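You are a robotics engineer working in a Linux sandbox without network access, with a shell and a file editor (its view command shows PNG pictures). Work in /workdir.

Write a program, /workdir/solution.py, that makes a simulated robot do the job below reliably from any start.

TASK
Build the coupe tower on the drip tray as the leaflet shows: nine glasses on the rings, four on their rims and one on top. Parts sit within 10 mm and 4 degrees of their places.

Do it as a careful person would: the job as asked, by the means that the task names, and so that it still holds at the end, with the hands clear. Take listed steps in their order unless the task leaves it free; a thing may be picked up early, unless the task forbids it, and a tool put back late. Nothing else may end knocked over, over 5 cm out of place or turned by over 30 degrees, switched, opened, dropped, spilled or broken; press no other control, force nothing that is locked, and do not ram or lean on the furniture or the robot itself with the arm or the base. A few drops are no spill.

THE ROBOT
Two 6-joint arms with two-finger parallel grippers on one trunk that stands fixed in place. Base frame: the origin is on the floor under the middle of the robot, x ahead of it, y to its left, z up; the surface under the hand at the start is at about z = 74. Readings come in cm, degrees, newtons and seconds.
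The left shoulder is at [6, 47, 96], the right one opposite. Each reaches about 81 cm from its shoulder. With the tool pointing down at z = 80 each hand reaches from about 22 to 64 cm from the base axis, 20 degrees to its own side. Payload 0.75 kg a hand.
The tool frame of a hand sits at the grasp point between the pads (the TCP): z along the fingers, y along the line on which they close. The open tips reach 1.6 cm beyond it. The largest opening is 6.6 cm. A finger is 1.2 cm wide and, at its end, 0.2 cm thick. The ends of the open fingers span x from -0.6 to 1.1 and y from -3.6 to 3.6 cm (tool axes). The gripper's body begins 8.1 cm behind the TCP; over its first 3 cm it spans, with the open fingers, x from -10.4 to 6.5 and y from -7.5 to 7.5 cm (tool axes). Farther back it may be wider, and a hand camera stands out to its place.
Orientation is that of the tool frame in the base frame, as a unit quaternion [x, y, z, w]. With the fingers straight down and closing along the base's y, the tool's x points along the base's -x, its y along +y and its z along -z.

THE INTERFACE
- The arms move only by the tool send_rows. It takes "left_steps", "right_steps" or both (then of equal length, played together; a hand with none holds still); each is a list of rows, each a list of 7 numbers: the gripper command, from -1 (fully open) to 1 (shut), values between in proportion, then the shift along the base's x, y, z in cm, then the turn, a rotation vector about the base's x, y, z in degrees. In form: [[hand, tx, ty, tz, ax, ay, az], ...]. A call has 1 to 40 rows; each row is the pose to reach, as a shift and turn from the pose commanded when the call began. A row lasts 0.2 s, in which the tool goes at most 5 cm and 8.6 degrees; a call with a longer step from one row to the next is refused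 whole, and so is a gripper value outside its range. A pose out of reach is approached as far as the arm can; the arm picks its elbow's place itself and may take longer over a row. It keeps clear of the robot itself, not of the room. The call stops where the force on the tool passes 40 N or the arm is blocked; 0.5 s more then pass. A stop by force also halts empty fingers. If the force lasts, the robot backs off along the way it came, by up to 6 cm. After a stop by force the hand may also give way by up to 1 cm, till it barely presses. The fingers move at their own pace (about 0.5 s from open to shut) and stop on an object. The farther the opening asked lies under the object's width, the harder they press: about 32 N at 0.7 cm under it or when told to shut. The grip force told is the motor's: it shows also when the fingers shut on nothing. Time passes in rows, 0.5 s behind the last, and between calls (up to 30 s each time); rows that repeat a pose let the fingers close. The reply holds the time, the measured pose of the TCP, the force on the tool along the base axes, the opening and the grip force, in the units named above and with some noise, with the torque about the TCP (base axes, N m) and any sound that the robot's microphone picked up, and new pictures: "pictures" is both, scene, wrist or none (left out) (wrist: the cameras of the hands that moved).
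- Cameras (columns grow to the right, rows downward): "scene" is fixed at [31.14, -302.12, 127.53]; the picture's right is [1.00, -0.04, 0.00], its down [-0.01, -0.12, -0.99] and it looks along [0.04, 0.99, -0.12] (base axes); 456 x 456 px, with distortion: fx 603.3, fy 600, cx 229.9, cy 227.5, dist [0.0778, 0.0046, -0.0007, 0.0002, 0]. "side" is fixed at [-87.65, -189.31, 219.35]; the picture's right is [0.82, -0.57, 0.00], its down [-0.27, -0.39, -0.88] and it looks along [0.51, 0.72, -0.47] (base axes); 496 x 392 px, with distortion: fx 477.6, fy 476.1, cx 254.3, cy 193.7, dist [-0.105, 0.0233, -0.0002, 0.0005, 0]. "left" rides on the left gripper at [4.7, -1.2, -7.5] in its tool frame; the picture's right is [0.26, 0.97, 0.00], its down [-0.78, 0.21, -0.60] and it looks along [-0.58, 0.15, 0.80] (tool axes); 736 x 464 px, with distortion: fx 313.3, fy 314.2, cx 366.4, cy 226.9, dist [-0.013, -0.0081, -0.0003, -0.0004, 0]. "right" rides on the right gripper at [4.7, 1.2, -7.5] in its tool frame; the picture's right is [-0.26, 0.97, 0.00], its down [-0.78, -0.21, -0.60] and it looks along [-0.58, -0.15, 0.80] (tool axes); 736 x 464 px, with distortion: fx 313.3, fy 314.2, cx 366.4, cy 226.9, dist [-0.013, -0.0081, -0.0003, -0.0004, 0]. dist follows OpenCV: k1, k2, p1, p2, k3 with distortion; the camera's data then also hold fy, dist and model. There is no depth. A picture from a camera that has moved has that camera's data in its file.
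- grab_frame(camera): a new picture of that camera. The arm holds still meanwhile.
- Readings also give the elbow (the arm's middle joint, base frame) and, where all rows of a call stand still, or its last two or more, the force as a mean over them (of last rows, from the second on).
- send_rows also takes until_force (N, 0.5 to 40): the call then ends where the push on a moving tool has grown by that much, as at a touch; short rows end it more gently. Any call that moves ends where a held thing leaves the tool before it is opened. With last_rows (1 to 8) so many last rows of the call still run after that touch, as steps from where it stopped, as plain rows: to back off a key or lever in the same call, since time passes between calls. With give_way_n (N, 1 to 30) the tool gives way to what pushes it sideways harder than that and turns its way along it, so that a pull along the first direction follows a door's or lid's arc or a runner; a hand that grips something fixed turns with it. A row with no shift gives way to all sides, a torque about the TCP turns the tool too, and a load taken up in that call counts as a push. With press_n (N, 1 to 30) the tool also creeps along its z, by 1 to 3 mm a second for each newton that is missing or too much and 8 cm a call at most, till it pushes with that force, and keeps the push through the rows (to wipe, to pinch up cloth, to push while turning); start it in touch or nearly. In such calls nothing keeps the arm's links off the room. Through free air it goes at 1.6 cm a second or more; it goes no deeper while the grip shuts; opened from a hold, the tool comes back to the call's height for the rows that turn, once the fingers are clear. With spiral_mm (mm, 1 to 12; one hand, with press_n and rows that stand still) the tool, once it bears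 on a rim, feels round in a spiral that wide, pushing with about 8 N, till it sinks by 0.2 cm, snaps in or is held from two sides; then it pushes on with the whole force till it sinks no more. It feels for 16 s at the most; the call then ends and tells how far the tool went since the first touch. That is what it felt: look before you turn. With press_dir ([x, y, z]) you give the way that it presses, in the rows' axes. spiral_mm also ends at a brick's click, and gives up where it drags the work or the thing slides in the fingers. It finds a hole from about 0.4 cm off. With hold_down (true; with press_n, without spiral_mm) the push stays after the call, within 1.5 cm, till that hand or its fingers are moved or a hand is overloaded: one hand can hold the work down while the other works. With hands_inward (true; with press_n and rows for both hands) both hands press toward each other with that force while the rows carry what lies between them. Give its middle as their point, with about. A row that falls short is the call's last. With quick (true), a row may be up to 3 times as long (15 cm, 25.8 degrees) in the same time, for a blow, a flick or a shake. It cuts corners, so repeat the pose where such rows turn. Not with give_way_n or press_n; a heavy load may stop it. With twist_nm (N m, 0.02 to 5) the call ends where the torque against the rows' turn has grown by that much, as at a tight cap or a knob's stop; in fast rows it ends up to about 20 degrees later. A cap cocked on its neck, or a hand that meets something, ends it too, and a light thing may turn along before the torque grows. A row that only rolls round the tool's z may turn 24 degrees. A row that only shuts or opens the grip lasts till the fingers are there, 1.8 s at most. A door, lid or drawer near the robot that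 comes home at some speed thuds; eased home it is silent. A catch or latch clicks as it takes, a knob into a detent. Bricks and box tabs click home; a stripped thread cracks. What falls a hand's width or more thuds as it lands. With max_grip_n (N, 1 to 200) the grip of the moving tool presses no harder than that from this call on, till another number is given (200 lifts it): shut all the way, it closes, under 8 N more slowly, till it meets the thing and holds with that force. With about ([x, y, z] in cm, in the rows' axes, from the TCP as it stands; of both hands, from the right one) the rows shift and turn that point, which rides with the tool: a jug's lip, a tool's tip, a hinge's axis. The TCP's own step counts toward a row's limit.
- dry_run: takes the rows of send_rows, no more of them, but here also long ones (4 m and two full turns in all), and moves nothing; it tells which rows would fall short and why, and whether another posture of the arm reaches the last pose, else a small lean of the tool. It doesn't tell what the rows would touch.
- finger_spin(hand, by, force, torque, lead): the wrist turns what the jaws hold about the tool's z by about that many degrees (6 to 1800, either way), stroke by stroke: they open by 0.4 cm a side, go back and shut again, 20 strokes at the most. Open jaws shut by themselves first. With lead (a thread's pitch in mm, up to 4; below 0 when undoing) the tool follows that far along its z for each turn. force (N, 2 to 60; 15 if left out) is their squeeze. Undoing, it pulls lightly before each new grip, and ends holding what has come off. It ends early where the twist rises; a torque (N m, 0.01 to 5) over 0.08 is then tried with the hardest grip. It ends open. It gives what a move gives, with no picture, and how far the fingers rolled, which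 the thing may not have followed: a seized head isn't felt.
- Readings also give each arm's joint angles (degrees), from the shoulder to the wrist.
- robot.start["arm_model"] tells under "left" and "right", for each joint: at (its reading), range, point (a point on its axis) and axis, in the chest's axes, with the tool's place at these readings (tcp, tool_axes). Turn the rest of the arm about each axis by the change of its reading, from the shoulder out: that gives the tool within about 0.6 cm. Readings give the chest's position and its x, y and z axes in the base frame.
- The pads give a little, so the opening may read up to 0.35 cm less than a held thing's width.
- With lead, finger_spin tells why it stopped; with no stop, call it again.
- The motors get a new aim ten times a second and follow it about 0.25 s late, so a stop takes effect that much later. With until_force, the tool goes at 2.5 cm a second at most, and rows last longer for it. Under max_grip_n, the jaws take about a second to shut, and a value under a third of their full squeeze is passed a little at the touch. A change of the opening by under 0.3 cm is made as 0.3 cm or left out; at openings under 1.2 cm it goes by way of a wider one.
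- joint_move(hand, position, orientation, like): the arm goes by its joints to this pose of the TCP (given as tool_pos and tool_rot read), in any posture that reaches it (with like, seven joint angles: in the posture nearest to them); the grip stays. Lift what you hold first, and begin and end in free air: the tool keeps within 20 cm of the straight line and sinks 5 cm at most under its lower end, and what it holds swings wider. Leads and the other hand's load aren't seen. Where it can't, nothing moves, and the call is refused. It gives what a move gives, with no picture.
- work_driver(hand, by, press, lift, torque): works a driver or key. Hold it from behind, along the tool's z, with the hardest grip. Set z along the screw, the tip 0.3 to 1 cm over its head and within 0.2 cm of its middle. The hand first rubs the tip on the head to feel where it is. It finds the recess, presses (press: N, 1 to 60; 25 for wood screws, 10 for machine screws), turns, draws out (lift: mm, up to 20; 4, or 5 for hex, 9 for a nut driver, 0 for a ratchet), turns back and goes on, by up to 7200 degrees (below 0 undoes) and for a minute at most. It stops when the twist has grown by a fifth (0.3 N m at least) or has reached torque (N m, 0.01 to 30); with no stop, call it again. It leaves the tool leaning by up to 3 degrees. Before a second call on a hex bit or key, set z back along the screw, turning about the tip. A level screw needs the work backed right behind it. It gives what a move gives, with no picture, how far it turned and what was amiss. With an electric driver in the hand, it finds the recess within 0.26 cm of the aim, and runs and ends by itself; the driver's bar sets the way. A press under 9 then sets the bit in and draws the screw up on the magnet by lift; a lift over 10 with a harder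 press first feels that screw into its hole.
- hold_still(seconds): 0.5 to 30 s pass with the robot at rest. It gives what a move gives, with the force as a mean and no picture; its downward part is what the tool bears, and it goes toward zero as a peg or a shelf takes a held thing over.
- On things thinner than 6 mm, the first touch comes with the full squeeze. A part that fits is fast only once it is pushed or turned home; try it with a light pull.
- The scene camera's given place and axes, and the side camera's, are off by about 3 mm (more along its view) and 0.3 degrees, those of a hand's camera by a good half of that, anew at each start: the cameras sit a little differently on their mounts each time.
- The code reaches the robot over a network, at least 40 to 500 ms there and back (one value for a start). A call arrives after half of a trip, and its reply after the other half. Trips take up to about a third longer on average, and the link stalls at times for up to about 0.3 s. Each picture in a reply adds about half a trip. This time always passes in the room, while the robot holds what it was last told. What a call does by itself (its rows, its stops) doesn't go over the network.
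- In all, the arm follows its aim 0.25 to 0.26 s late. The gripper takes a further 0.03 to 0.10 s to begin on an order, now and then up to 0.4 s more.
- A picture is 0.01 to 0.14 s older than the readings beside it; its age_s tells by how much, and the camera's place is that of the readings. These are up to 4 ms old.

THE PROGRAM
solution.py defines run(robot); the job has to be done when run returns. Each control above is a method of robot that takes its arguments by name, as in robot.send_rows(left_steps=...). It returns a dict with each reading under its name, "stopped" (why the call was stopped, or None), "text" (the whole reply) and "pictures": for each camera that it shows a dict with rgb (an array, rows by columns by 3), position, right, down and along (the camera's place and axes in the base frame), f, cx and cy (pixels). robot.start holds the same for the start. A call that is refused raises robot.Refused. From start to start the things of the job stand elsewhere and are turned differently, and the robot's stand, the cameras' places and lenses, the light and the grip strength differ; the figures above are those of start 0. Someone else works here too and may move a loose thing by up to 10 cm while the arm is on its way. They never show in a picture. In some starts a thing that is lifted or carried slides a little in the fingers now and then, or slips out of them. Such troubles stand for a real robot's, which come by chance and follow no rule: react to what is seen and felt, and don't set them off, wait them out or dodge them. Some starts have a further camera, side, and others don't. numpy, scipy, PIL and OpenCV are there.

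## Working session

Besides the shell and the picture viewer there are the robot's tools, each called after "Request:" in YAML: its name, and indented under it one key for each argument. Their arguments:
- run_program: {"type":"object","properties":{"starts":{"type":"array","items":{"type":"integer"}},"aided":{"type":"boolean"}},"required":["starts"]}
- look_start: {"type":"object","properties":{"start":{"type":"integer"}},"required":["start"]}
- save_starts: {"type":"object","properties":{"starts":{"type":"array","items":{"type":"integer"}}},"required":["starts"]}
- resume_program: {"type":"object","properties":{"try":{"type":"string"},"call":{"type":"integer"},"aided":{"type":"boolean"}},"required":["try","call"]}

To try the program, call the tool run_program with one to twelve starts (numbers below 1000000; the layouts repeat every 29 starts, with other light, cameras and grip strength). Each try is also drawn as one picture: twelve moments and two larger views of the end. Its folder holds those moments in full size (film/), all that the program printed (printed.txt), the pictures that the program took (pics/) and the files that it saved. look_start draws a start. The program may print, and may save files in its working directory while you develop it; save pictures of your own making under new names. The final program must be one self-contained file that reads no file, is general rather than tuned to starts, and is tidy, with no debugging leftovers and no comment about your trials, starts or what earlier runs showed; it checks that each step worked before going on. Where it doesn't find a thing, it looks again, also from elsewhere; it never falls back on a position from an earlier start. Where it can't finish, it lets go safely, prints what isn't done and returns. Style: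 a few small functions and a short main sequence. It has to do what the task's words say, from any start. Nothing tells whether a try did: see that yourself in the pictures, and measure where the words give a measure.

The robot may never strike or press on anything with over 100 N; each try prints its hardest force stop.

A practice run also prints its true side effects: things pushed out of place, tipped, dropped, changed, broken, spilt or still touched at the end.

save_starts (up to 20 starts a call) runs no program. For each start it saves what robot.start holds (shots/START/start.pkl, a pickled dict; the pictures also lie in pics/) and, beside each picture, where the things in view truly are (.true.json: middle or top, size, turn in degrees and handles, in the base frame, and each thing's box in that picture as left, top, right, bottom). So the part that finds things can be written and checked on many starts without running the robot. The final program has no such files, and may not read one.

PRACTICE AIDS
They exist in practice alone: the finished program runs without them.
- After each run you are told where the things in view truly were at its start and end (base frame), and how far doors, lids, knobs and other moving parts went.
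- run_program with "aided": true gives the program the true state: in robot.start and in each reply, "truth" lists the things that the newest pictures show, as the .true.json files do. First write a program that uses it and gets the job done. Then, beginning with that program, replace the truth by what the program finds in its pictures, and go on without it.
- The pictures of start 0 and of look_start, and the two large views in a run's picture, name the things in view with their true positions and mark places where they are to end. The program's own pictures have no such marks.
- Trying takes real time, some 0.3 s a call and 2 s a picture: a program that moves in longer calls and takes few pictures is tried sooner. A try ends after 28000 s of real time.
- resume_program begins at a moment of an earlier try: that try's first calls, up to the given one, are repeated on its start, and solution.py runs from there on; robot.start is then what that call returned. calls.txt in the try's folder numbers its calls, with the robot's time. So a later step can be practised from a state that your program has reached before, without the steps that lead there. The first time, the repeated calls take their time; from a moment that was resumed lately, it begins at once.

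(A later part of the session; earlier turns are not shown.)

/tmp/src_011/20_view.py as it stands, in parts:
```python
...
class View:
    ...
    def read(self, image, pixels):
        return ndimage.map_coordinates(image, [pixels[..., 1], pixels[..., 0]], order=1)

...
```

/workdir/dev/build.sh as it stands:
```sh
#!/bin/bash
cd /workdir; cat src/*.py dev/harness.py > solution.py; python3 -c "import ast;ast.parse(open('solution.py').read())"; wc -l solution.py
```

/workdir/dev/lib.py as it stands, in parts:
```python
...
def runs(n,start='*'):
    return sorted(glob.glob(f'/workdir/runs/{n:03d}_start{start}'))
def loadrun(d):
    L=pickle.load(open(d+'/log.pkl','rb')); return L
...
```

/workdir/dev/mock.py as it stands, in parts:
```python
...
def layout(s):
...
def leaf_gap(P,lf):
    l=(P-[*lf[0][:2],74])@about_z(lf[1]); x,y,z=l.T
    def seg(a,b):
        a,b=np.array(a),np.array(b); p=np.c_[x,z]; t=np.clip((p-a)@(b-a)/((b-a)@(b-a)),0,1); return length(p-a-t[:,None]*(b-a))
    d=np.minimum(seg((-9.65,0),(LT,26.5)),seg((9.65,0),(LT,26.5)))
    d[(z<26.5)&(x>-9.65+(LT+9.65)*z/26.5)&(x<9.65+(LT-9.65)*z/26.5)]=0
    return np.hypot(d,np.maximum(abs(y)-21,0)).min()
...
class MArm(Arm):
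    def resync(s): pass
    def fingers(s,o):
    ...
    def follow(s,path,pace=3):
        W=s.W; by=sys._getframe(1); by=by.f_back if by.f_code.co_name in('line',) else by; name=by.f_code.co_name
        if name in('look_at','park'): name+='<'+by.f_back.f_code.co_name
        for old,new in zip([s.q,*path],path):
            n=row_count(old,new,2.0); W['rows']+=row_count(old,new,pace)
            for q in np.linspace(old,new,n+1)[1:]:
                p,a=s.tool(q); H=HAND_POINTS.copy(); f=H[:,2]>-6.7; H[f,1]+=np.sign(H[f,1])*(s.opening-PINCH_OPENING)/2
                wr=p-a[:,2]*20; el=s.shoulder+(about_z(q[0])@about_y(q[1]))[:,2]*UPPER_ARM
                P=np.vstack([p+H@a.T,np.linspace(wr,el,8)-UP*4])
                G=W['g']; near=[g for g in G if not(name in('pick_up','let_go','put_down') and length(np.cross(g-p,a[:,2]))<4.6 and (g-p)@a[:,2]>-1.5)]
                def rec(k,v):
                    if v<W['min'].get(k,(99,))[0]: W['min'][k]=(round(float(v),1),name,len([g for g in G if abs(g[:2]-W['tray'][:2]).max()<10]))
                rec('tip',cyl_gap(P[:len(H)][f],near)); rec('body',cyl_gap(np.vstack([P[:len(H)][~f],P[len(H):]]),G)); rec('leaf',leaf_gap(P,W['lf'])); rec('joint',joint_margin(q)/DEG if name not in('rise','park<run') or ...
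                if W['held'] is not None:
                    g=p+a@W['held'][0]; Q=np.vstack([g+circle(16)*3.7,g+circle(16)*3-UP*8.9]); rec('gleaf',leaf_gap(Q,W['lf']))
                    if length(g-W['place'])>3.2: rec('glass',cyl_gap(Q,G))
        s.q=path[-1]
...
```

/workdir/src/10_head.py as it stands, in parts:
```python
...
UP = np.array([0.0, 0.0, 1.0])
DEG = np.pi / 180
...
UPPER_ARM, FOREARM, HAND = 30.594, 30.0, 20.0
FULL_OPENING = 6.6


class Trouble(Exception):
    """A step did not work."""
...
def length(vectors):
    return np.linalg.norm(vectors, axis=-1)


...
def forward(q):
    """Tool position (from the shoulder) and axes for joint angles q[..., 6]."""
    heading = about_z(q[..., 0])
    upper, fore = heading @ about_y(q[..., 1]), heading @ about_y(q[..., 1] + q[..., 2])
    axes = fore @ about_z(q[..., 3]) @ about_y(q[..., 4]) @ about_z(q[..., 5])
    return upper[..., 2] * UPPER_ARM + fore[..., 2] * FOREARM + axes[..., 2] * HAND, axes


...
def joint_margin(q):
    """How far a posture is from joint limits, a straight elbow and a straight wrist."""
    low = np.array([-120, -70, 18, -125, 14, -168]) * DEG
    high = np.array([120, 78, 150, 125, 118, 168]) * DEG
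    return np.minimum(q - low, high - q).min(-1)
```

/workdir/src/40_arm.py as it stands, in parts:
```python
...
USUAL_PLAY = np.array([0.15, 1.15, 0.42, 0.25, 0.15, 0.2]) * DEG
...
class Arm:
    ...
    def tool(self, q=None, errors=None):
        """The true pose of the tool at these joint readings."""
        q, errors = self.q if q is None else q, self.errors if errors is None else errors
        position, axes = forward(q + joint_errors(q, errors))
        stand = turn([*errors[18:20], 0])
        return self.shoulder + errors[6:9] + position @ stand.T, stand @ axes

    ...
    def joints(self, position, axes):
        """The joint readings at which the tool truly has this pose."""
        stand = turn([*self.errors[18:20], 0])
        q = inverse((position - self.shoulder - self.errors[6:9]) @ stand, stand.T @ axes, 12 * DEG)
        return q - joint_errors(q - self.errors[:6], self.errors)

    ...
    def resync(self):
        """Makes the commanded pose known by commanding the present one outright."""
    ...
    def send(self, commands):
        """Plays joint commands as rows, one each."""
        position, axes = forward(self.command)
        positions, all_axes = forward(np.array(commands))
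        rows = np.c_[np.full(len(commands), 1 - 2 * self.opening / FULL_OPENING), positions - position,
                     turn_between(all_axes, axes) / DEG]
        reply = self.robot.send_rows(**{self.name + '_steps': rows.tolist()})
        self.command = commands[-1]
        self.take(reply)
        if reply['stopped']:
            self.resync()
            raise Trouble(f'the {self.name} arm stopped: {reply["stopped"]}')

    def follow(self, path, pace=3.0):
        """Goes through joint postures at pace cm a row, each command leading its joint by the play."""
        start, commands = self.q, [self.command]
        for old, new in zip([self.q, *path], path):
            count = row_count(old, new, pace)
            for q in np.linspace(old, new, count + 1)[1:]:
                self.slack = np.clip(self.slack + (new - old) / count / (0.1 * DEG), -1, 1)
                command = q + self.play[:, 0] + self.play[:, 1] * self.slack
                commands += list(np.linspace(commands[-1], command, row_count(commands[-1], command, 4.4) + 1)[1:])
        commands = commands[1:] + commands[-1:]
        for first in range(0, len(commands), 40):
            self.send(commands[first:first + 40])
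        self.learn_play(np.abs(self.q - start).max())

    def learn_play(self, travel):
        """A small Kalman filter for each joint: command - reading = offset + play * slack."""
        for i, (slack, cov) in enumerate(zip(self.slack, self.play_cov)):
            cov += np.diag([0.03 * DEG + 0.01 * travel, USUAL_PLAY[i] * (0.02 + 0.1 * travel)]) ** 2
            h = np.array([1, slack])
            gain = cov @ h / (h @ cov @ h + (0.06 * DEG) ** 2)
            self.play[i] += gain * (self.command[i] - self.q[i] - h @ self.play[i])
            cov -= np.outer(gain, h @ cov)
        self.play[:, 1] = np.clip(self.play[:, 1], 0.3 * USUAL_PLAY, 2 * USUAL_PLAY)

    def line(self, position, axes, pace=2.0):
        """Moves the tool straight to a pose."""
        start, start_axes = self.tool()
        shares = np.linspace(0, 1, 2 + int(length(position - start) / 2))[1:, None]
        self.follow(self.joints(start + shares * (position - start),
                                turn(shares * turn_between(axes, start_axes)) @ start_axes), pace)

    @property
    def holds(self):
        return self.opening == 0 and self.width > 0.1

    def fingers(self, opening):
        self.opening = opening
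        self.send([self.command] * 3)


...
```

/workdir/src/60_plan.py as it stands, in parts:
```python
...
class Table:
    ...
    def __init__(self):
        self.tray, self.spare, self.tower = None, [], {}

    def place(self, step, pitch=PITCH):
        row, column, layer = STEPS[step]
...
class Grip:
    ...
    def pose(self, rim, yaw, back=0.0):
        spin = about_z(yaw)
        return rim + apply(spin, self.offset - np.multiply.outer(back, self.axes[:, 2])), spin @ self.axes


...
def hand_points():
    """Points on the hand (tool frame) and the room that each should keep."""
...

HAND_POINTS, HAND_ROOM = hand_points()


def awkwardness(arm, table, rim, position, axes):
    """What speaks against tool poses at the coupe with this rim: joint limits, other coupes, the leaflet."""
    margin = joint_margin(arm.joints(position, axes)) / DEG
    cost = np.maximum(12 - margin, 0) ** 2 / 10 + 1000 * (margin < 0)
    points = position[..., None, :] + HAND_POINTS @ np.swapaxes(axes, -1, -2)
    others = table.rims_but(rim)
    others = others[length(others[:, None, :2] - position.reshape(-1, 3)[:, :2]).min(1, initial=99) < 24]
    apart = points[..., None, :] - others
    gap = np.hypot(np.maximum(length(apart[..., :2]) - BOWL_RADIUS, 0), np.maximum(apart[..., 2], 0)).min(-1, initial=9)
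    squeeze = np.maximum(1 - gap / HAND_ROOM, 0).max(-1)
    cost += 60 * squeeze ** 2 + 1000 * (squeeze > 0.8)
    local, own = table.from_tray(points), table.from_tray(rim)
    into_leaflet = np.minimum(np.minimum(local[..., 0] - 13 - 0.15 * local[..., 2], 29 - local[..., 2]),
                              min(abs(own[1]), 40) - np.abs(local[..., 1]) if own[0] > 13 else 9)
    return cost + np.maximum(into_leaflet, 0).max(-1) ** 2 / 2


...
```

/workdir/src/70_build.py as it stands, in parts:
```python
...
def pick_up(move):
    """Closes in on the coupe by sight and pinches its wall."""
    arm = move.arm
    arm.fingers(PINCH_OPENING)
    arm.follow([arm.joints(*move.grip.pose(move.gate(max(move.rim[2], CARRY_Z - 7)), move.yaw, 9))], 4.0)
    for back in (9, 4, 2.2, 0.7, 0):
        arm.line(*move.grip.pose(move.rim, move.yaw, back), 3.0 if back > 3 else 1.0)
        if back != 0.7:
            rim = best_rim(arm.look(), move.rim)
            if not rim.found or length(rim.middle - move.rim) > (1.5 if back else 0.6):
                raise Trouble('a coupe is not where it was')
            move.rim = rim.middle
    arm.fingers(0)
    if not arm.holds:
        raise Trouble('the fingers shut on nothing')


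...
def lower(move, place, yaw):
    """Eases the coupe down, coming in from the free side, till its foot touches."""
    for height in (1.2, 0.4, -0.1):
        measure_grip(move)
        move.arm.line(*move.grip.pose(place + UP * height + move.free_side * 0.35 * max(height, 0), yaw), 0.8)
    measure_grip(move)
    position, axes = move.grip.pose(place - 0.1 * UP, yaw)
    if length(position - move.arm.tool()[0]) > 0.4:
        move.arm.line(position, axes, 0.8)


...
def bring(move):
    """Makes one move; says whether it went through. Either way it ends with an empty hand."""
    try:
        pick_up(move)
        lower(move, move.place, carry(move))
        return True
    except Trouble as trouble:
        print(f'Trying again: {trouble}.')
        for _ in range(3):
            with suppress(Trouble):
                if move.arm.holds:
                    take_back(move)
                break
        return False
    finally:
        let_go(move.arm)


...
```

```bash
cd /workdir; cp -r src /tmp/src_013; python3 - <<'EOF'
import re
def sub(path, old, new):
    s=open(path).read(); assert s.count(old)==1,(path,old,s.count(old)); open(path,'w').write(s.replace(old,new))
A='src/40_arm.py'
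sub(A,'''        """Plays joint commands as rows, one each."""''','''        """Plays joint commands as rows, one each; says whether the arm could follow them all the way."""''')
sub(A,'''        if reply['stopped']:
            self.resync()
            raise Trouble(f'the {self.name} arm stopped: {reply["stopped"]}')
''','''        fell_short = 'out of reach' in reply['text']
        if fell_short or reply['stopped']:
            self.resync()
        if reply['stopped']:
            raise Trouble(f'the {self.name} arm stopped: {reply["stopped"]}')
        return not fell_short
''')
sub(A,'''        for first in range(0, len(commands), 40):
            self.send(commands[first:first + 40])
        self.learn_play(np.abs(self.q - start).max())
''','''        if all(self.send(commands[first:first + 40]) for first in range(0, len(commands), 40)):
            self.learn_play(np.abs(self.q - start).max())
''')
sub(A,'''        self.play[:, 1] = np.clip(self.play[:, 1], 0.3 * USUAL_PLAY, 2 * USUAL_PLAY)
''','''        self.play[:, 0] = np.clip(self.play[:, 0], -4 * DEG, 4 * DEG)
        self.play[:, 1] = np.clip(self.play[:, 1], 0.3 * USUAL_PLAY, 2 * USUAL_PLAY)
''')
sub(A,'''    @property
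    def holds(self):''','''    def settle(self, position, axes):
        """Takes up what the tool still lacks to a pose."""
        for allowed in (0.4, 0.5, 0.6):
            if length(position - self.tool()[0]) < allowed:
                return
            self.line(position, axes, 0.8)
        if length(position - self.tool()[0]) > 0.7:
            raise Trouble(f'the {self.name} hand does not get where it should be')

    @property
    def holds(self):''')
P='src/60_plan.py'
sub(P,'''        self.tray, self.spare, self.tower = None, [], {}
''','''        self.tray, self.spare, self.tower = None, [], {}
        self.mishaps = []                      # where a hand was when a move went wrong
''')
sub(P,'''    """What speaks against tool poses at the coupe with this rim: joint limits, other coupes, the leaflet."""
    margin = joint_margin(arm.joints(position, axes)) / DEG
    cost = np.maximum(12 - margin, 0) ** 2 / 10 + 1000 * (margin < 0)
    points = position[..., None, :] + HAND_POINTS @ np.swapaxes(axes, -1, -2)
''','''    """What speaks against tool poses at the coupe with this rim: joint limits, the trunk, coupes, the leaflet."""
    q = arm.joints(position, axes)
    margin = joint_margin(q) / DEG
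    cost = np.maximum(12 - margin, 0) ** 2 / 10 + 1000 * (margin < 0)
    cost += sum(6 * (length(position - mishap) < 2.5) for mishap in table.mishaps)
    into_trunk = (TRUNK_CORNER - arm.shoulder - hand_at(*forward(q))).min(-1).max(-1)
    cost += 4 * np.maximum(into_trunk + 2.5, 0) ** 2 + 1000 * (into_trunk > 0)
    points = hand_at(position, axes)
''')
sub(P,'''HAND_POINTS, HAND_ROOM = hand_points()

''','''HAND_POINTS, HAND_ROOM = hand_points()


def hand_at(position, axes):
    return position[..., None, :] + HAND_POINTS @ np.swapaxes(axes, -1, -2)

''')
sub('src/10_head.py','''FULL_OPENING = 6.6
''','''FULL_OPENING = 6.6
TRUNK_CORNER = np.array([17.2, np.inf, 86.0])   # the robot keeps its hands from getting behind and below this
''')
B='src/70_build.py'
sub(B,'''            move.rim = rim.middle
    arm.fingers(0)
''','''            move.rim = rim.middle
    arm.settle(*move.grip.pose(move.rim, move.yaw))
    arm.fingers(0)
''')
sub(B,'''    position, axes = move.grip.pose(place - 0.1 * UP, yaw)
    if length(position - move.arm.tool()[0]) > 0.4:
        move.arm.line(position, axes, 0.8)
''','''    move.arm.settle(*move.grip.pose(place - 0.1 * UP, yaw))
''')
sub(B,'''        print(f'Trying again: {trouble}.')
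''','''        print(f'Trying again: {trouble}.')
        move.table.mishaps.append(move.arm.tool()[0])
''')
EOF
cd dev; cat > t19.py <<'EOF'
# how often would settle act: miss between the last pick look's target and the tool
from lib import *
for r in (11,13):
  for d in runs(r):
    if d.endswith('start9'): continue
    L=loadrun(d); out=[]; low=[]
    for i,l in enumerate(L):
        if l['kind']=='fingers' and l['by'][0]=='pick_up' and l['width']<1:
            m=[x for x in L[:i] if x['kind']=='move'][-1]; out.append(length(m['err']))
        if l['kind']=='fingers' and l['by'][0]=='let_go':
            m=[x for x in L[:i] if x['kind']=='move'][-1]; low.append(length(m['err']))
    print(d[-8:],'pick',np.sort(out)[-3:],'lower',np.sort(low)[-3:], 'max off',(np.abs(np.array([l['play'][:,0] for l in L if l['kind']=='move'])).max(0)/DEG))
EOF
python3 t19.py
```

```text
1_start1 pick [0.13 0.15 0.16] lower [0.24 0.25 0.28] max off [0.47 2.18 1.74 0.68 0.97 0.77]
_start12 pick [0.13 0.16 0.17] lower [0.22 0.29 0.31] max off [0.56 2.24 1.4  0.69 1.04 0.87]
1_start2 pick [0.14 0.18 0.18] lower [0.27 0.33 0.36] max off [0.69 2.64 1.39 0.66 1.01 0.73]
_start23 pick [0.11 0.2  0.23] lower [0.18 0.18 0.4 ] max off [0.33 2.14 1.37 0.45 0.57 0.63]
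_start25 pick [0.16 0.19 0.21] lower [0.23 0.27 0.38] max off [0.95 2.27 1.5  0.38 1.11 0.91]
_start35 pick [0.14 0.16 0.24] lower [0.22 0.28 0.39] max off [0.61 2.13 1.45 0.94 0.92 0.89]
1_start4 pick [0.13 0.14 0.21] lower [0.17 0.22 0.23] max off [0.4  2.25 2.17 0.52 1.16 0.76]
_start40 pick [0.14 0.16 0.17] lower [0.21 0.22 0.27] max off [0.66 2.09 1.78 0.58 0.97 0.64]
1_start5 pick [0.24 0.27 0.34] lower [0.25 0.3  0.33] max off [1.13 2.71 2.72 0.87 1.25 1.3 ]
_start51 pick [0.15 0.22 0.25] lower [0.24 0.29 0.3 ] max off [0.6  2.42 1.87 0.61 1.15 0.82]
1_start7 pick [0.14 0.18 0.25] lower [0.19 0.23 0.29] max off [0.61 1.97 1.25 0.86 0.68 1.09]
1_start8 pick [0.11 0.11 0.14] lower [0.31 0.32 0.35] max off [0.53 1.92 1.07 0.72 0.95 0.88]
_start13 pick [0.11 0.13 0.14] lower [0.22 0.22 0.22] max off [0.64 1.98 1.52 0.48 0.63 0.79]
_start14 pick [0.15 0.19 0.2 ] lower [0.27 0.3  0.34] max off [0.48 2.04 1.46 0.6  0.76 0.7 ]
_start15 pick [0.15 0.19 0.67] lower [0.27 0.29 0.29] max off [0.75 2.5  2.35 0.8  1.29 0.96]
_start16 pick [0.18 0.19 0.25] lower [0.16 0.17 0.24] max off [0.33 2.11 1.28 1.25 0.83 1.3 ]
_start17 pick [0.17 0.18 0.2 ] lower [0.2  0.21 0.24] max off [0.47 2.15 2.07 0.56 0.83 0.77]
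_start18 pick [0.14 0.15 0.2 ] lower [0.27 0.3  0.3 ] max off [0.63 1.84 1.22 1.09 0.54 1.51]
_start20 pick [0.26 0.36 1.12] lower [0.21 0.26 0.49] max off [0.81 2.98 5.41 1.47 4.12 2.  ]
_start21 pick [0.11 0.12 0.24] lower [0.25 0.31 0.35] max off [0.55 2.02 1.02 0.71 0.73 0.77]
_start24 pick [0.12 0.12 0.16] lower [0.17 0.21 0.26] max off [0.55 2.39 2.31 0.8  1.01 1.04]
_start26 pick [0.16 0.16 0.2 ] lower [0.21 0.23 0.3 ] max off [0.47 2.03 1.67 0.46 1.03 0.65]
_start27 pick [0.19 0.28 0.39] lower [0.19 0.21 0.26] max off [0.61 2.31 1.85 0.71 1.14 0.83]
```

```bash
cd /workdir/dev; cat > t20.py <<'EOF'
from lib import *
import sys
for r in map(int,sys.argv[1:]):
  for d in runs(r):
    L=loadrun(d)
    for l in L:
        if l['kind']=='move':
            t=[x for x in l['text'].split('\n') if 'out of reach' in x or 'stopped' in x]
            if t and not d.endswith('013_start9'): print(d[-12:],l['n'],l['by'],t[0][-110:],l['tool'][0])
            if l['by'][1]=='pick_up' and length(l['err'])>0.6 and length(l['path'][-1]-l['q0'])<0.1 and not d.endswith('013_start9'): print('  miss',d[-12:],l['n'],l['err'],l['q']/DEG,(l['command']-l['q'])/DEG)
EOF
python3 t20.py 10 11 13; nproc
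```

```text
  miss /013_start15 543 [-0.02 -0.04 -0.67] [ 60.4   38.8   51.53 -12.78  80.6  -46.99] [-0.02 -0.03 -0.43  0.01 -0.18  0.19]
/013_start20 265 ['line', 'pick_up', 'bring'] hed as far as the arm can: row 2 (row 2: the arm would meet the robot's body; short by 0.4 cm and 0.0 degrees) [19.7  21.4  84.18]
/013_start20 266 ['line', 'pick_up', 'bring'] hed as far as the arm can: row 1 (row 1: the arm would meet the robot's body; short by 0.4 cm and 0.0 degrees) [19.69 21.45 84.08]
  miss /013_start20 266 [-0.27 -0.15  1.08] [-70.13  17.55 117.92  15.73  49.88 -27.42] [ 0.44  2.24  0.86  1.75 -2.68 -1.53]
2
```

```bash
cd /workdir/dev; sed -i 's/^    def resync(s): pass/    def resync(s): pass\n    def settle(s,*a): pass/' mock.py; python3 - <<'EOF'
s=open('mock.py').read()
s=s.replace("rec('leaf',leaf_gap(P,W['lf']));","rec('leaf',leaf_gap(P,W['lf'])); rec('trunk',-(TRUNK_CORNER-s.shoulder-hand_at(*forward(q))).min(-1).max());")
open('mock.py','w').write(s)
EOF
export OMP_NUM_THREADS=1 OPENBLAS_NUM_THREADS=1; time (seq 0 28 | xargs -P 4 -n 1 python3 mock.py > /tmp/mock.txt 2>&1); python3 - <<'EOF'
import re
L=open('/tmp/mock.txt').read().split('\n')
for l in L:
    if l.startswith('   '):
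        d=eval(l); print('     ',{k:v[0] for k,v in d.items()})
    else: print(l[:200])
EOF
```

```text
2 14 1407 7 r0:0+0 l0:0+0 r0:0+0 l0:0+0 l0:0+0 r-44:3+0 l0:-0+0 l0:0+0 r0:0+0 l0:0+0 r0:0+0 l0:-0+0 r0:-0+0 r0:0+0
      {'tip': 1.8, 'body': 5.6, 'leaf': 8.5, 'trunk': 3.1, 'joint': 11.9, 'gleaf': 4.8, 'glass': 2.1}
3 14 1447 8 r0:0+0 l0:0+0 r0:0+0 l0:0+0 l0:0+0 r0:0+0 l0:0+0 l-22:1+0 r0:0+0 l0:0+0 r-37:3+0 l0:0+0 r0:-0+0 r0:0+0
      {'tip': 1.8, 'body': 5.8, 'leaf': 8.9, 'trunk': 3.1, 'joint': 11.1, 'gleaf': 5.6, 'glass': 2.1}
1 14 1396 8 l0:-0+0 l0:0+0 r0:0+0 r0:0+0 l0:0+0 r0:-0+0 r0:-0+0 l-12:2+0 r0:0+0 l0:0+0 r0:0+0 l0:-0+0 r0:0+0 l0:0+1
      {'tip': 2.0, 'body': 5.6, 'leaf': 8.4, 'trunk': 2.9, 'joint': 10.3, 'gleaf': 4.3, 'glass': 2.1}
0 14 1495 10 l0:-0+0 l0:0+0 r-22:0+1 r-30:0+0 l0:0+0 r0:0+0 r-37:5+0 l0:1+0 r0:0+0 l0:-0+0 r-30:0+0 l-37:19+1 r0:0+0 l0:-0+0
      {'tip': 1.8, 'body': 3.3, 'leaf': 4.5, 'trunk': 4.8, 'joint': 8.3, 'gleaf': 2.3, 'glass': 2.1}
4 14 1490 8 l0:0+0 l0:0+0 r0:0+0 r0:0+0 l0:0+0 r0:0+0 r0:0+0 l0:1+0 r0:1+0 l0:0+0 r0:0+0 l0:0+0 r0:-0+0 l0:-0+1
      {'tip': 2.0, 'body': 6.2, 'leaf': 6.6, 'trunk': 2.9, 'joint': 9.5, 'gleaf': 3.4, 'glass': 2.1}
5 14 1417 9 l0:0+0 l0:0+0 r0:0+0 r0:0+0 l0:0+0 r0:0+0 r0:0+0 l-37:4+0 r0:1+0 l0:0+0 r0:0+0 l0:0+0 r0:0+0 l0:0+0
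      {'tip': 1.8, 'body': 5.4, 'leaf': 5.3, 'trunk': 3.0, 'joint': 10.5, 'gleaf': 2.9, 'glass': 2.1}
6 14 1437 10 l0:0+0 l0:0+0 r-37:12+0 r-30:0+0 l0:0+0 r0:0+0 r0:0+0 l0:0+0 r0:-0+0 l0:0+0 r-30:0+0 l0:0+0 r0:0+0 l-51:16+2
      {'tip': 1.8, 'body': 3.2, 'leaf': 5.6, 'trunk': 5.2, 'joint': 5.9, 'gleaf': 5.4, 'glass': 2.1}
7 14 1395 8 l0:0+0 l0:0+0 r0:0+0 r0:0+0 l0:0+0 r0:0+0 r0:0+0 l0:0+0 r-22:1+0 l-12:4+0 r0:0+0 l0:-0+0 r0:0+0 l0:0+0
      {'tip': 1.8, 'body': 6.3, 'leaf': 7.2, 'trunk': 3.1, 'joint': 10.3, 'gleaf': 4.0, 'glass': 2.1}
8 14 1479 8 l0:0+0 l0:-0+0 r0:0+0 r0:0+0 l0:0+0 r0:2+0 r0:0+0 l0:2+0 r0:0+0 l0:0+0 r0:0+0 l0:0+0 r0:0+0 l0:0+1
      {'tip': 2.0, 'body': 6.0, 'leaf': 9.7, 'trunk': 3.1, 'joint': 9.4, 'gleaf': 5.8, 'glass': 2.1}
9 14 1431 7 r0:0+0 l0:0+0 r0:0+0 l0:0+0 l0:0+0 r0:0+0 l0:0+0 l-12:2+0 r0:0+0 l0:0+0 r-22:1+0 l0:0+0 r0:0+0 r0:0+0
      {'tip': 1.8, 'body': 5.5, 'leaf': 9.7, 'trunk': 2.8, 'joint': 10.8, 'gleaf': 4.7, 'glass': 2.1}
10 14 1416 7 r0:0+0 l0:0+0 r0:0+0 l0:-0+0 l0:0+0 r-12:2+0 l0:0+0 l0:0+0 r0:0+0 l0:1+0 r0:0+0 l0:0+0 r0:0+0 r0:0+0
      {'tip': 1.8, 'body': 6.1, 'leaf': 7.9, 'trunk': 3.1, 'joint': 7.2, 'gleaf': 4.8, 'glass': 2.1}
11 14 1450 9 l0:0+0 l0:0+0 r0:0+0 r0:0+0 l-12:5+0 r0:0+0 r0:0+0 l-44:9+0 r0:0+0 l0:0+0 r0:1+0 l0:0+0 r0:0+0 l0:0+1
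      {'tip': 1.7, 'body': 2.9, 'leaf': 6.1, 'trunk': 3.1, 'joint': 10.5, 'gleaf': 4.5, 'glass': 2.1}
13 14 1454 8 l-12:3+0 l0:0+0 r0:0+0 r0:-0+0 l0:0+0 r0:1+0 r0:0+0 l0:0+0 r0:0+0 l0:-0+0 r0:0+0 l0:0+0 r0:0+0 l0:0+1
      {'tip': 2.0, 'body': 5.9, 'leaf': 7.6, 'trunk': 3.0, 'joint': 10.0, 'gleaf': 4.6, 'glass': 2.1}
12 14 1444 9 l0:-0+0 l0:0+0 r0:0+0 r0:0+0 l-44:3+0 r-12:8+0 r0:0+0 l0:0+0 r0:0+0 l0:0+0 r0:0+0 l0:0+0 r0:0+0 l0:0+1
      {'tip': 1.9, 'body': 4.7, 'leaf': 7.3, 'trunk': 2.9, 'joint': 9.5, 'gleaf': 4.3, 'glass': 2.1}
14 14 1360 8 l0:0+0 l0:-0+0 r0:0+0 r0:0+0 l0:0+0 r0:0+0 r0:-0+0 l0:0+0 r0:0+0 l0:-0+0 r0:0+0 l-12:2+0 r0:0+0 l0:-0+0
      {'tip': 1.8, 'body': 6.1, 'leaf': 8.1, 'trunk': 3.1, 'joint': 10.6, 'gleaf': 4.4, 'glass': 2.1}
15 14 1430 7 r0:0+0 l0:0+0 r0:0+0 l0:0+0 l0:0+0 r0:-0+0 l-22:2+0 l0:0+0 r0:0+0 l0:0+0 r-12:2+0 l0:-0+0 r0:0+0 r0:0+0
      {'tip': 1.8, 'body': 5.6, 'leaf': 9.1, 'trunk': 3.1, 'joint': 10.9, 'gleaf': 5.0, 'glass': 2.1}
16 14 1425 7 r0:0+0 l0:0+0 r0:0+0 l0:0+0 l0:-0+0 r0:0+0 l0:0+0 l-12:4+0 r0:-0+0 l0:0+0 r0:0+0 l0:0+0 r0:0+0 r0:0+0
      {'tip': 1.3, 'body': 6.2, 'leaf': 10.9, 'trunk': 2.8, 'joint': 10.5, 'gleaf': 5.6, 'glass': 2.1}
17 14 1394 8 l0:0+0 l0:-0+0 r0:0+0 r0:0+0 l0:0+0 r0:0+0 r-12:4+-0 l0:0+0 r0:-0+0 l-12:2+0 r0:0+0 l0:0+0 r0:0+0 l0:0+0
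      {'tip': 1.8, 'body': 5.6, 'leaf': 6.6, 'trunk': 2.8, 'joint': 10.4, 'gleaf': 4.5, 'glass': 2.1}
18 14 1433 7 r0:0+0 l0:0+0 r0:0+0 l0:0+0 l0:0+0 r0:0+0 l-12:2+0 l0:0+0 r0:0+0 l0:0+0 r-12:2+0 l0:0+0 r0:0+0 r0:0+0
      {'tip': 1.8, 'body': 5.3, 'leaf': 6.1, 'trunk': 2.8, 'joint': 10.8, 'gleaf': 3.8, 'glass': 2.1}
19 14 1440 11 l0:1+0 l0:0+0 r-22:-0+1 r-30:0+0 l0:0+0 r0:0+0 r0:0+0 l0:0+0 r0:-0+0 l0:-0+0 r-30:0+0 l0:0+0 r0:0+0 l0:0+0
      {'tip': 1.8, 'body': 3.8, 'leaf': 9.9, 'trunk': 8.5, 'joint': 10.1, 'gleaf': 5.8, 'glass': 2.1}
20 14 1383 8 r0:0+0 l0:0+0 r0:0+0 l0:-0+0 l0:0+0 r0:0+0 l0:0+0 l0:0+0 r0:0+0 l-12:2+0 r-22:1+0 l0:0+0 r0:0+0 r0:0+0
      {'tip': 1.8, 'body': 6.1, 'leaf': 7.9, 'trunk': 3.1, 'joint': 11.1, 'gleaf': 3.3, 'glass': 2.1}
21 14 1420 8 l0:0+0 l0:0+0 r0:0+0 r0:0+0 l0:0+0 r0:0+0 r-12:5+-0 l0:-0+0 r0:0+0 l-22:1+-0 r0:0+0 l0:0+0 r0:0+0 l0:0+0
      {'tip': 1.8, 'body': 4.6, 'leaf': 6.4, 'trunk': 2.8, 'joint': 10.3, 'gleaf': 3.3, 'glass': 2.1}
22 14 1408 12 l-44:4+0 l-12:0+0 r-30:0+0 r-22:-0+1 l0:0+0 r0:0+0 r0:0+0 l0:0+0 r0:-0+0 l-22:-0+0 r-30:0+0 l0:0+0 r0:-0+0 l-30:0+0
      {'tip': 1.9, 'body': 3.1, 'leaf': 3.5, 'trunk': 9.6, 'joint': 10.0, 'gleaf': 0.0, 'glass': 1.9}
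23 14 1454 8 l0:0+0 l0:-0+0 r0:0+0 r0:0+0 l-12:10+0 r0:0+0 r-12:2+-0 l0:0+0 r0:0+0 l0:0+0 r0:0+0 l0:0+0 r0:0+0 l0:-0+1
      {'tip': 1.0, 'body': 5.5, 'leaf': 6.9, 'trunk': 2.6, 'joint': 10.9, 'gleaf': 5.1, 'glass': 1.9}
24 14 1389 8 r0:-0+0 l0:0+0 r0:0+0 l0:0+0 l0:0+0 r0:0+0 l0:0+0 l0:0+0 r-12:2+0 l-12:3+0 r0:0+0 l0:-0+0 r0:0+0 r0:2+0
      {'tip': 1.8, 'body': 6.2, 'leaf': 5.4, 'trunk': 2.8, 'joint': 11.2, 'gleaf': 2.6, 'glass': 2.1}
25 14 1417 8 l0:0+0 l0:0+0 r0:0+0 r0:0+0 l0:0+0 r0:0+0 r0:0+0 l0:0+0 r0:-0+-0 l-12:2+0 r0:0+0 l0:0+0 r0:0+0 l0:0+0
      {'tip': 2.0, 'body': 5.1, 'leaf': 8.6, 'trunk': 2.8, 'joint': 5.2, 'gleaf': 5.7, 'glass': 2.1}
27 14 1453 6 r0:0+0 l0:0+0 r0:0+0 l0:0+0 l0:-0+0 r0:0+0 l0:0+0 l0:0+0 r0:0+0 l0:1+0 r0:0+0 l0:-0+0 r-22:1+-0 r0:0+0
      {'tip': 1.8, 'body': 6.0, 'leaf': 9.0, 'trunk': 3.1, 'joint': 11.5, 'gleaf': 3.6, 'glass': 2.1}
26 14 1452 7 l0:-0+0 l0:0+0 r0:-0+0 r0:0+0 l-44:3+0 r0:0+0 r0:0+0 l0:-0+0 r0:-0+0 l0:0+0 r0:0+0 l0:0+0 r0:0+0 l0:0+1
      {'tip': 1.8, 'body': 5.6, 'leaf': 11.3, 'trunk': 3.1, 'joint': 10.9, 'gleaf': 5.0, 'glass': 2.0}
28 14 1437 5 l0:0+0 l0:0+0 r0:0+0 r0:0+0 l0:0+0 r0:0+0 r-37:6+1 l0:-0+0 r0:0+0 l0:1+0 r0:-0+0 l0:-0+0 r0:0+0 l0:0+1
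      {'tip': 2.0, 'body': 5.8, 'leaf': 8.1, 'trunk': 3.0, 'joint': 7.4, 'gleaf': 4.2, 'glass': 2.1}

real	1m9.751s
user	2m9.306s
sys	0m8.115s
```

```bash
cd /workdir/dev; grep -A1 -E "^(22|23|0|16) " /tmp/mock.txt; python3 - <<'EOF'
import sys; sys.argv=['x']
exec(open('mock.py').read().split("if __name__")[0])
for s in (22,0,23):
    tray,lf,G,st=layout(s); print(s,tray,lf); print(np.array(sorted(G,key=lambda g:g[1]))[:,:2].T)
EOF
```

```text
0 14 1495 10 l0:-0+0 l0:0+0 r-22:0+1 r-30:0+0 l0:0+0 r0:0+0 r-37:5+0 l0:1+0 r0:0+0 l0:-0+0 r-30:0+0 l-37:19+1 r0:0+0 l0:-0+0
    {'tip': (1.8, 'lower', 7), 'body': (3.3, 'pick_up', 6), 'leaf': (4.5, 'pick_up', 6), 'trunk': (4.8, 'pick_up', 3), 'joint': (8.3, 'carry', 11), 'gleaf': (2.3, 'carry', 6), 'glass': (2.1, 'carry', 1)}
--
16 14 1425 7 r0:0+0 l0:0+0 r0:0+0 l0:0+0 l0:-0+0 r0:0+0 l0:0+0 l-12:4+0 r0:-0+0 l0:0+0 r0:0+0 l0:0+0 r0:0+0 r0:0+0
    {'tip': (1.3, 'pick_up', 5), 'body': (6.2, 'pick_up', 5), 'leaf': (10.9, 'pick_up', 7), 'trunk': (2.8, 'lower', 7), 'joint': (10.5, 'look_at<sim', 10), 'gleaf': (5.6, 'carry', 5), 'glass': (2.1, 'carry', 1)}
--
22 14 1408 12 l-44:4+0 l-12:0+0 r-30:0+0 r-22:-0+1 l0:0+0 r0:0+0 r0:0+0 l0:0+0 r0:-0+0 l-22:-0+0 r-30:0+0 l0:0+0 r0:-0+0 l-30:0+0
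    {'tip': (1.9, 'lower', 7), 'body': (3.1, 'pick_up', 0), 'leaf': (3.5, 'pick_up', 0), 'trunk': (9.6, 'pick_up', 5), 'joint': (10.0, 'pick_up', 0), 'gleaf': (0.0, 'carry', 0), 'glass': (1.9, 'carry', 4)}
23 14 1454 8 l0:0+0 l0:-0+0 r0:0+0 r0:0+0 l-12:10+0 r0:0+0 r-12:2+-0 l0:0+0 r0:0+0 l0:0+0 r0:0+0 l0:0+0 r0:0+0 l0:-0+1
    {'tip': (1.0, 'pick_up', 4), 'body': (5.5, 'pick_up', 4), 'leaf': (6.9, 'pick_up', 6), 'trunk': (2.6, 'pick_up', 3), 'joint': (10.9, 'look_at<survey', 0), 'gleaf': (5.1, 'carry', 4), 'glass': (1.9, 'carry', 2)}
22 [53.5  2.  74.5] (array([80.5,  2. , 87.3]), 0)
[[ 53.1  41.4  68.2  55.7  44.4  38.4  51.1  71.4  38.4  53.1  54.9  42.9  68.6  42.5]
 [-43.4 -41.9 -38.8 -29.  -28.  -16.7 -16.7  18.4  20.   20.4  30.9  31.3  38.8  42.8]]
0 [48.5  7.  74.5] (array([75.5,  7. , 87.3]), 0)
[[ 62.8  34.6  48.6  58.8  69.2  35.8  57.2  45.   55.6  35.5  40.9  74.5  63.7  45.1]
 [-34.2 -23.8 -23.6 -21.8 -19.8 -11.9 -11.7  25.4  26.3  26.5  36.3  38.7  41.9  47.1]]
23 [43.5  2.  74.5] (array([70. , -0.4, 87.3]), -0.08726646259971647)
[[ 31.3  62.8  47.2  36.1  50.4  28.1  38.   50.3  30.9  67.1  56.8  43.9  57.5  30.1]
 [-39.6 -30.5 -26.8 -26.  -16.5 -16.4 -16.3  20.7  26.8  29.8  30.7  31.7  41.5  44.6]]
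```

```bash
cd /workdir; dev/build.sh
```

```text
995 solution.py
```

Request:
run_program:
  starts: [9,20,28,38,19,10]
  aided: true

```text
start 9: the program ran to its end; ended at 796 s after 660 calls; force stops 0; side effects: none; picture: runs/015_start9/film.png
truly, at the start (base frame, cm): coupe middle [25.2, 20.9, 78.4], turned 80.0 degrees; coupe middle [36.9, 14.9, 78.4], turned 86.0 degrees; coupe middle [46.5, 16.5, 78.4], turned 90.0 degrees; coupe middle [26.0, 32.7, 78.4], turned 99.0 degrees; coupe middle [41.9, 25.6, 78.4], turned 90.0 degrees; coupe middle [58.8, 29.6, 78.4], turned 111.0 degrees; coupe middle [43.6, 36.1, 78.4], turned 112.0 degrees; coupe middle [22.7, -21.2, 78.4], turned 85.0 degrees; coupe middle [39.9, -21.5, 78.4], turned 89.0 degrees; coupe middle [60.0, -37.8, 78.4], turned 113.0 degrees; coupe middle [29.8, -30.6, 78.4], turned 87.0 degrees; coupe middle [40.7, -33.4, 78.4], turned 97.0 degrees; coupe middle [49.2, -44.2, 78.4], turned 82.0 degrees; coupe middle [28.6, -46.5, 78.4], turned 56.0 degrees; drip tray middle [38.5, -3.0, 74.8], turned -90.0 degrees; tower leaflet middle [64.1, -6.4, 87.3], turned -94.0 degrees
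truly, at the end (base frame, cm): coupe middle [38.5, 4.8, 78.9], turned 40.0 degrees; coupe middle [46.3, 4.9, 78.9], turned 61.0 degrees; coupe middle [38.6, -2.9, 78.9], turned 35.0 degrees; coupe middle [42.5, 0.9, 87.8], turned 15.0 degrees; coupe middle [30.7, -3.1, 78.9], turned 64.0 degrees; coupe middle [30.8, 4.8, 78.9], turned 140.0 degrees; coupe middle [34.6, 1.0, 87.8], turned 49.0 degrees; coupe middle [46.2, -11.0, 78.9], turned 150.0 degrees; coupe middle [46.3, -3.0, 78.9], turned 136.0 degrees; coupe middle [42.4, -7.1, 87.8], turned 40.0 degrees; coupe middle [38.4, -11.0, 78.9], turned 110.0 degrees; coupe middle [30.5, -10.9, 78.9], turned 138.0 degrees; coupe middle [34.7, -6.9, 87.8], turned 79.0 degrees; coupe middle [38.6, -3.0, 96.7], turned 162.0 degrees; absinthe glass middle [36.2, -57.5, 79.0], turned 90.0 degrees; absinthe glass middle [26.7, -57.5, 79.0], turned 90.0 degrees
survey 12 views 14 spare
Trying again: the left arm stopped: stopped in row 4 (left hand): the held thing left the tool; the commanded pose is now the measured one.
survey 12 views 8 spare
slid 424 [0.37 0.01 0.05]
slid 486 [-0.42 -0.08  0.19]
nudge 10 [-0.5  -0.08 -0.11]
slid 579 [0.12 0.34 0.78]
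nudge 12 [ 0.11 -0.45 -0.04]
The tower stands.
SCORE 14 worst 0.36 tilt 0 tray [38.5, -3.0, 74.8]

start 20: the program ran to its end; ended at 656 s after 543 calls; force stops 0; side effects: none; picture: runs/015_start20/film.png
truly, at the start (base frame, cm): coupe middle [25.9, 16.0, 78.4], turned 98.0 degrees; coupe middle [36.7, 16.5, 78.4], turned 89.0 degrees; coupe middle [47.4, 17.7, 78.4], turned 85.0 degrees; coupe middle [33.4, 26.5, 78.4], turned 97.0 degrees; coupe middle [44.2, 30.7, 78.4], turned -142.0 degrees; coupe middle [59.4, 34.4, 78.4], turned -172.0 degrees; coupe middle [30.7, 36.7, 78.4], turned -87.0 degrees; coupe middle [26.1, -22.3, 78.4], turned 88.0 degrees; coupe middle [36.2, -21.2, 78.4], turned 84.0 degrees; coupe middle [47.5, -21.1, 78.4], turned 95.0 degrees; coupe middle [29.4, -40.8, 78.4], turned -83.0 degrees; coupe middle [45.8, -31.4, 78.4], turned 87.0 degrees; coupe middle [60.7, -40.2, 78.4], turned -110.0 degrees; coupe middle [43.5, -45.8, 78.4], turned -118.0 degrees; drip tray middle [38.5, -3.0, 74.8], turned -90.0 degrees; tower leaflet middle [66.2, -0.4, 87.3], turned -99.0 degrees
truly, at the end (base frame, cm): coupe middle [46.3, 4.9, 78.9], turned 47.0 degrees; coupe middle [38.5, -3.2, 78.9], turned 44.0 degrees; coupe middle [38.5, 4.8, 78.9], turned 66.0 degrees; coupe middle [30.6, -3.3, 78.9], turned 58.0 degrees; coupe middle [30.7, 5.0, 78.9], turned -175.0 degrees; coupe middle [42.3, 0.7, 87.8], turned -139.0 degrees; coupe middle [34.6, 0.8, 87.8], turned -143.0 degrees; coupe middle [38.5, -11.0, 78.9], turned 126.0 degrees; coupe middle [46.3, -11.1, 78.9], turned 100.0 degrees; coupe middle [46.4, -3.2, 78.9], turned 139.0 degrees; coupe middle [42.5, -7.1, 87.8], turned -33.0 degrees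; coupe middle [30.6, -11.0, 78.9], turned 118.0 degrees; coupe middle [38.5, -3.1, 96.7], turned -175.0 degrees; coupe middle [34.6, -7.1, 87.8], turned -67.0 degrees; absinthe glass middle [36.2, -57.5, 79.0], turned 90.0 degrees; absinthe glass middle [26.7, -57.5, 79.0], turned 90.0 degrees
survey 12 views 14 spare
unseen in hand, call 261
The tower stands.
SCORE 14 worst 0.41 tilt 0 tray [38.5, -3.0, 74.8]

start 28: the program ran to its end; ended at 743 s after 576 calls; force stops 0; side effects: none; picture: runs/015_start28/film.png
truly, at the start (base frame, cm): coupe middle [29.6, 22.7, 78.4], turned 98.0 degrees; coupe middle [40.7, 20.8, 78.4], turned 99.0 degrees; coupe middle [50.9, 20.9, 78.4], turned 78.0 degrees; coupe middle [34.4, 35.5, 78.4], turned -55.0 degrees; coupe middle [49.3, 32.0, 78.4], turned 85.0 degrees; coupe middle [60.8, 39.6, 78.4], turned -80.0 degrees; coupe middle [48.7, 42.2, 78.4], turned -162.0 degrees; coupe middle [27.9, -16.6, 78.4], turned 86.0 degrees; coupe middle [38.2, -17.5, 78.4], turned -5.0 degrees; coupe middle [51.2, -16.9, 78.4], turned 94.0 degrees; coupe middle [34.6, -27.1, 78.4], turned 87.0 degrees; coupe middle [45.0, -27.6, 78.4], turned 95.0 degrees; coupe middle [68.2, -27.7, 78.4], turned -12.0 degrees; coupe middle [36.1, -41.4, 78.4], turned 113.0 degrees; drip tray middle [43.5, 2.0, 74.8], turned -90.0 degrees; tower leaflet middle [73.6, 1.9, 87.3], turned -79.0 degrees
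truly, at the end (base frame, cm): coupe middle [43.7, 9.9, 78.9], turned 88.0 degrees; coupe middle [51.4, 1.9, 78.9], turned 29.0 degrees; coupe middle [51.5, 10.0, 78.9], turned 41.0 degrees; coupe middle [47.4, 5.8, 87.8], turned -124.0 degrees; coupe middle [35.7, 9.7, 78.9], turned 40.0 degrees; coupe middle [39.6, 6.3, 87.8], turned -97.0 degrees; coupe middle [43.5, 1.9, 96.7], turned 111.0 degrees; coupe middle [51.2, -6.1, 78.9], turned 132.0 degrees; coupe middle [43.3, -5.9, 78.9], turned 10.0 degrees; coupe middle [43.5, 2.1, 78.9], turned 150.0 degrees; coupe middle [35.3, 2.1, 78.9], turned 127.0 degrees; coupe middle [47.5, -2.1, 87.8], turned 174.0 degrees; coupe middle [35.4, -6.0, 78.9], turned 11.0 degrees; coupe middle [39.6, -2.0, 87.8], turned -178.0 degrees; absinthe glass middle [41.2, -52.5, 79.0], turned 90.0 degrees; absinthe glass middle [31.7, -52.5, 79.0], turned 90.0 degrees
survey 12 views 14 spare
slid 356 [-0.18  0.31 -0.06]
unseen in hand, call 364
Trying again: a coupe is not where it was.
survey 12 views 3 spare
The tower stands.
SCORE 14 worst 0.51 tilt 0 tray [43.5, 2.0, 74.8]

start 38: the program ran to its end; ended at 781 s after 536 calls; force stops 0; side effects: none; picture: runs/015_start38/film.png
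truly, at the start (base frame, cm): coupe middle [25.2, 20.9, 78.4], turned 80.0 degrees; coupe middle [36.9, 14.9, 78.4], turned 86.0 degrees; coupe middle [46.5, 16.5, 78.4], turned 90.0 degrees; coupe middle [26.0, 32.7, 78.4], turned 99.0 degrees; coupe middle [41.9, 25.6, 78.4], turned 90.0 degrees; coupe middle [58.8, 29.6, 78.4], turned 111.0 degrees; coupe middle [43.6, 36.1, 78.4], turned 112.0 degrees; coupe middle [22.7, -21.2, 78.4], turned 85.0 degrees; coupe middle [39.9, -21.5, 78.4], turned 89.0 degrees; coupe middle [60.0, -37.8, 78.4], turned 113.0 degrees; coupe middle [29.8, -30.6, 78.4], turned 87.0 degrees; coupe middle [40.7, -33.4, 78.4], turned 97.0 degrees; coupe middle [49.2, -44.2, 78.4], turned 82.0 degrees; coupe middle [28.6, -46.5, 78.4], turned 56.0 degrees; drip tray middle [38.5, -3.0, 74.8], turned -90.0 degrees; tower leaflet middle [64.1, -6.4, 87.3], turned -94.0 degrees
truly, at the end (base frame, cm): coupe middle [38.6, 4.9, 78.9], turned 37.0 degrees; coupe middle [46.6, 4.8, 78.9], turned 61.0 degrees; coupe middle [38.7, -3.0, 78.9], turned 35.0 degrees; coupe middle [42.5, 1.0, 87.8], turned 21.0 degrees; coupe middle [30.7, -3.0, 78.9], turned 47.0 degrees; coupe middle [30.6, 5.0, 78.9], turned 143.0 degrees; coupe middle [34.7, 1.0, 87.8], turned 49.0 degrees; coupe middle [46.4, -10.7, 78.9], turned 150.0 degrees; coupe middle [46.2, -3.0, 78.9], turned 128.0 degrees; coupe middle [42.1, -6.9, 87.8], turned 43.0 degrees; coupe middle [38.4, -11.0, 78.9], turned 108.0 degrees; coupe middle [30.7, -10.9, 78.9], turned 138.0 degrees; coupe middle [34.6, -6.9, 87.8], turned 89.0 degrees; coupe middle [38.8, -3.0, 96.7], turned 150.0 degrees; absinthe glass middle [36.2, -57.5, 79.0], turned 90.0 degrees; absinthe glass middle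 [26.7, -57.5, 79.0], turned 90.0 degrees
survey 12 views 14 spare
slid 519 [0.58 0.32 0.59]
The tower stands.
SCORE 14 worst 0.41 tilt 0 tray [38.5, -3.0, 74.8]

start 19: the program ran to its end; ended at 768 s after 563 calls; force stops 0; side effects: none; picture: runs/015_start19/film.png
truly, at the start (base frame, cm): coupe middle [36.4, 26.1, 78.4], turned 85.0 degrees; coupe middle [47.3, 26.0, 78.4], turned 87.0 degrees; coupe middle [56.5, 26.5, 78.4], turned 90.0 degrees; coupe middle [41.3, 36.7, 78.4], turned 91.0 degrees; coupe middle [51.2, 36.0, 78.4], turned 91.0 degrees; coupe middle [66.1, 36.8, 78.4], turned 96.0 degrees; coupe middle [46.5, 46.5, 78.4], turned 93.0 degrees; coupe middle [58.8, -36.5, 78.4], turned 179.0 degrees; coupe middle [41.0, -12.7, 78.4], turned 92.0 degrees; coupe middle [56.0, -11.8, 78.4], turned 79.0 degrees; coupe middle [36.9, -23.1, 78.4], turned 105.0 degrees; coupe middle [49.9, -23.2, 78.4], turned 68.0 degrees; coupe middle [63.4, -26.5, 78.4], turned 97.0 degrees; coupe middle [41.1, -37.0, 78.4], turned -136.0 degrees; absinthe glass middle [35.5, -57.0, 79.0], turned 90.0 degrees; absinthe glass middle [45.0, -57.0, 79.0], turned 90.0 degrees
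truly, at the end (base frame, cm): coupe middle [48.5, 14.8, 78.9], turned 55.0 degrees; coupe middle [56.4, 15.1, 78.9], turned 39.0 degrees; coupe middle [40.7, 15.0, 78.9], turned 66.0 degrees; coupe middle [44.5, 10.9, 87.8], turned 43.0 degrees; coupe middle [52.5, 10.9, 87.8], turned 12.0 degrees; coupe middle [56.4, 7.0, 78.9], turned 130.0 degrees; coupe middle [48.6, 6.9, 96.7], turned 8.0 degrees; coupe middle [52.3, 3.0, 87.8], turned -110.0 degrees; coupe middle [48.4, -0.7, 78.9], turned 150.0 degrees; coupe middle [56.5, -1.0, 78.9], turned 129.0 degrees; coupe middle [40.6, 7.0, 78.9], turned -174.0 degrees; coupe middle [40.5, -1.0, 78.9], turned 117.0 degrees; coupe middle [48.3, 7.0, 78.9], turned 127.0 degrees; coupe middle [44.7, 3.1, 87.8], turned -13.0 degrees; absinthe glass middle [36.7, -47.5, 79.0], turned 90.0 degrees; absinthe glass middle [46.2, -47.5, 79.0], turned 90.0 degrees
survey 12 views 14 spare
nudge 0 [ 0.35 -0.26  0.02]
slid 292 [ 0.48 -0.12  0.04]
slid 393 [0.3  0.03 0.05]
slid 549 [-0.36 -0.11  0.07]
The tower stands.
SCORE 14 worst 0.45 tilt 0 tray [48.5, 7.0, 74.8]

start 10: the program ran to its end; ended at 544 s after 399 calls; force stops 0; side effects: none; picture: runs/015_start10/film.png
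truly, at the start (base frame, cm): coupe middle [25.3, 15.6, 78.4], turned 84.0 degrees; coupe middle [35.7, 16.3, 78.4], turned 87.0 degrees; coupe middle [46.4, 16.1, 78.4], turned 93.0 degrees; coupe middle [26.0, 25.7, 78.4], turned 83.0 degrees; coupe middle [42.5, 25.9, 78.4], turned 91.0 degrees; coupe middle [56.8, 33.3, 78.4], turned 33.0 degrees; coupe middle [44.7, 37.8, 78.4], turned 71.0 degrees; coupe middle [24.8, -22.1, 78.4], turned 72.0 degrees; coupe middle [35.6, -48.0, 78.4], turned -13.0 degrees; coupe middle [46.2, -24.4, 78.4], turned 95.0 degrees; coupe middle [36.4, -36.7, 78.4], turned -89.0 degrees; coupe middle [51.0, -45.1, 78.4], turned -36.0 degrees; coupe middle [58.0, -27.0, 78.4], turned 147.0 degrees; coupe middle [26.0, -33.9, 78.4], turned -94.0 degrees; drip tray middle [38.5, -3.0, 74.8], turned -90.0 degrees; tower leaflet middle [67.2, 1.7, 87.3], turned -94.0 degrees
truly, at the end (base frame, cm): coupe middle [46.4, 4.9, 78.9], turned 27.0 degrees; coupe middle [32.5, 23.8, 77.3], turned -23.0 degrees; coupe middle [38.4, -3.0, 78.9], turned 30.0 degrees; coupe middle [26.0, 25.7, 78.4], turned 83.0 degrees; coupe middle [42.7, 26.1, 78.4], turned 92.0 degrees; coupe middle [56.8, 33.3, 78.4], turned 33.0 degrees; coupe middle [44.7, 37.8, 78.4], turned 71.0 degrees; coupe middle [46.5, -3.0, 78.9], turned 137.0 degrees; coupe middle [35.6, -48.0, 78.4], turned -13.0 degrees; coupe middle [46.5, -11.0, 78.9], turned 121.0 degrees; coupe middle [36.4, -36.7, 78.4], turned -89.0 degrees; coupe middle [51.0, -45.1, 78.4], turned -36.0 degrees; coupe middle [58.0, -27.0, 78.4], turned 147.0 degrees; coupe middle [26.0, -33.9, 78.4], turned -94.0 degrees; absinthe glass middle [36.2, -57.5, 79.0], turned 90.0 degrees; absinthe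 glass middle [26.7, -57.5, 79.0], turned 90.0 degrees
survey 12 views 14 spare
Trying again: the left arm stopped: stopped in row 7 (left hand): the held thing left the tool; the commanded pose is now the measured one.
survey 72 views 9 spare
Not done: only 13 coupes were found standing. 4 of 14 coupes are in the tower.
SCORE 14 worst 17.8 tilt 85 tray [38.5, -3.0, 74.8]
```

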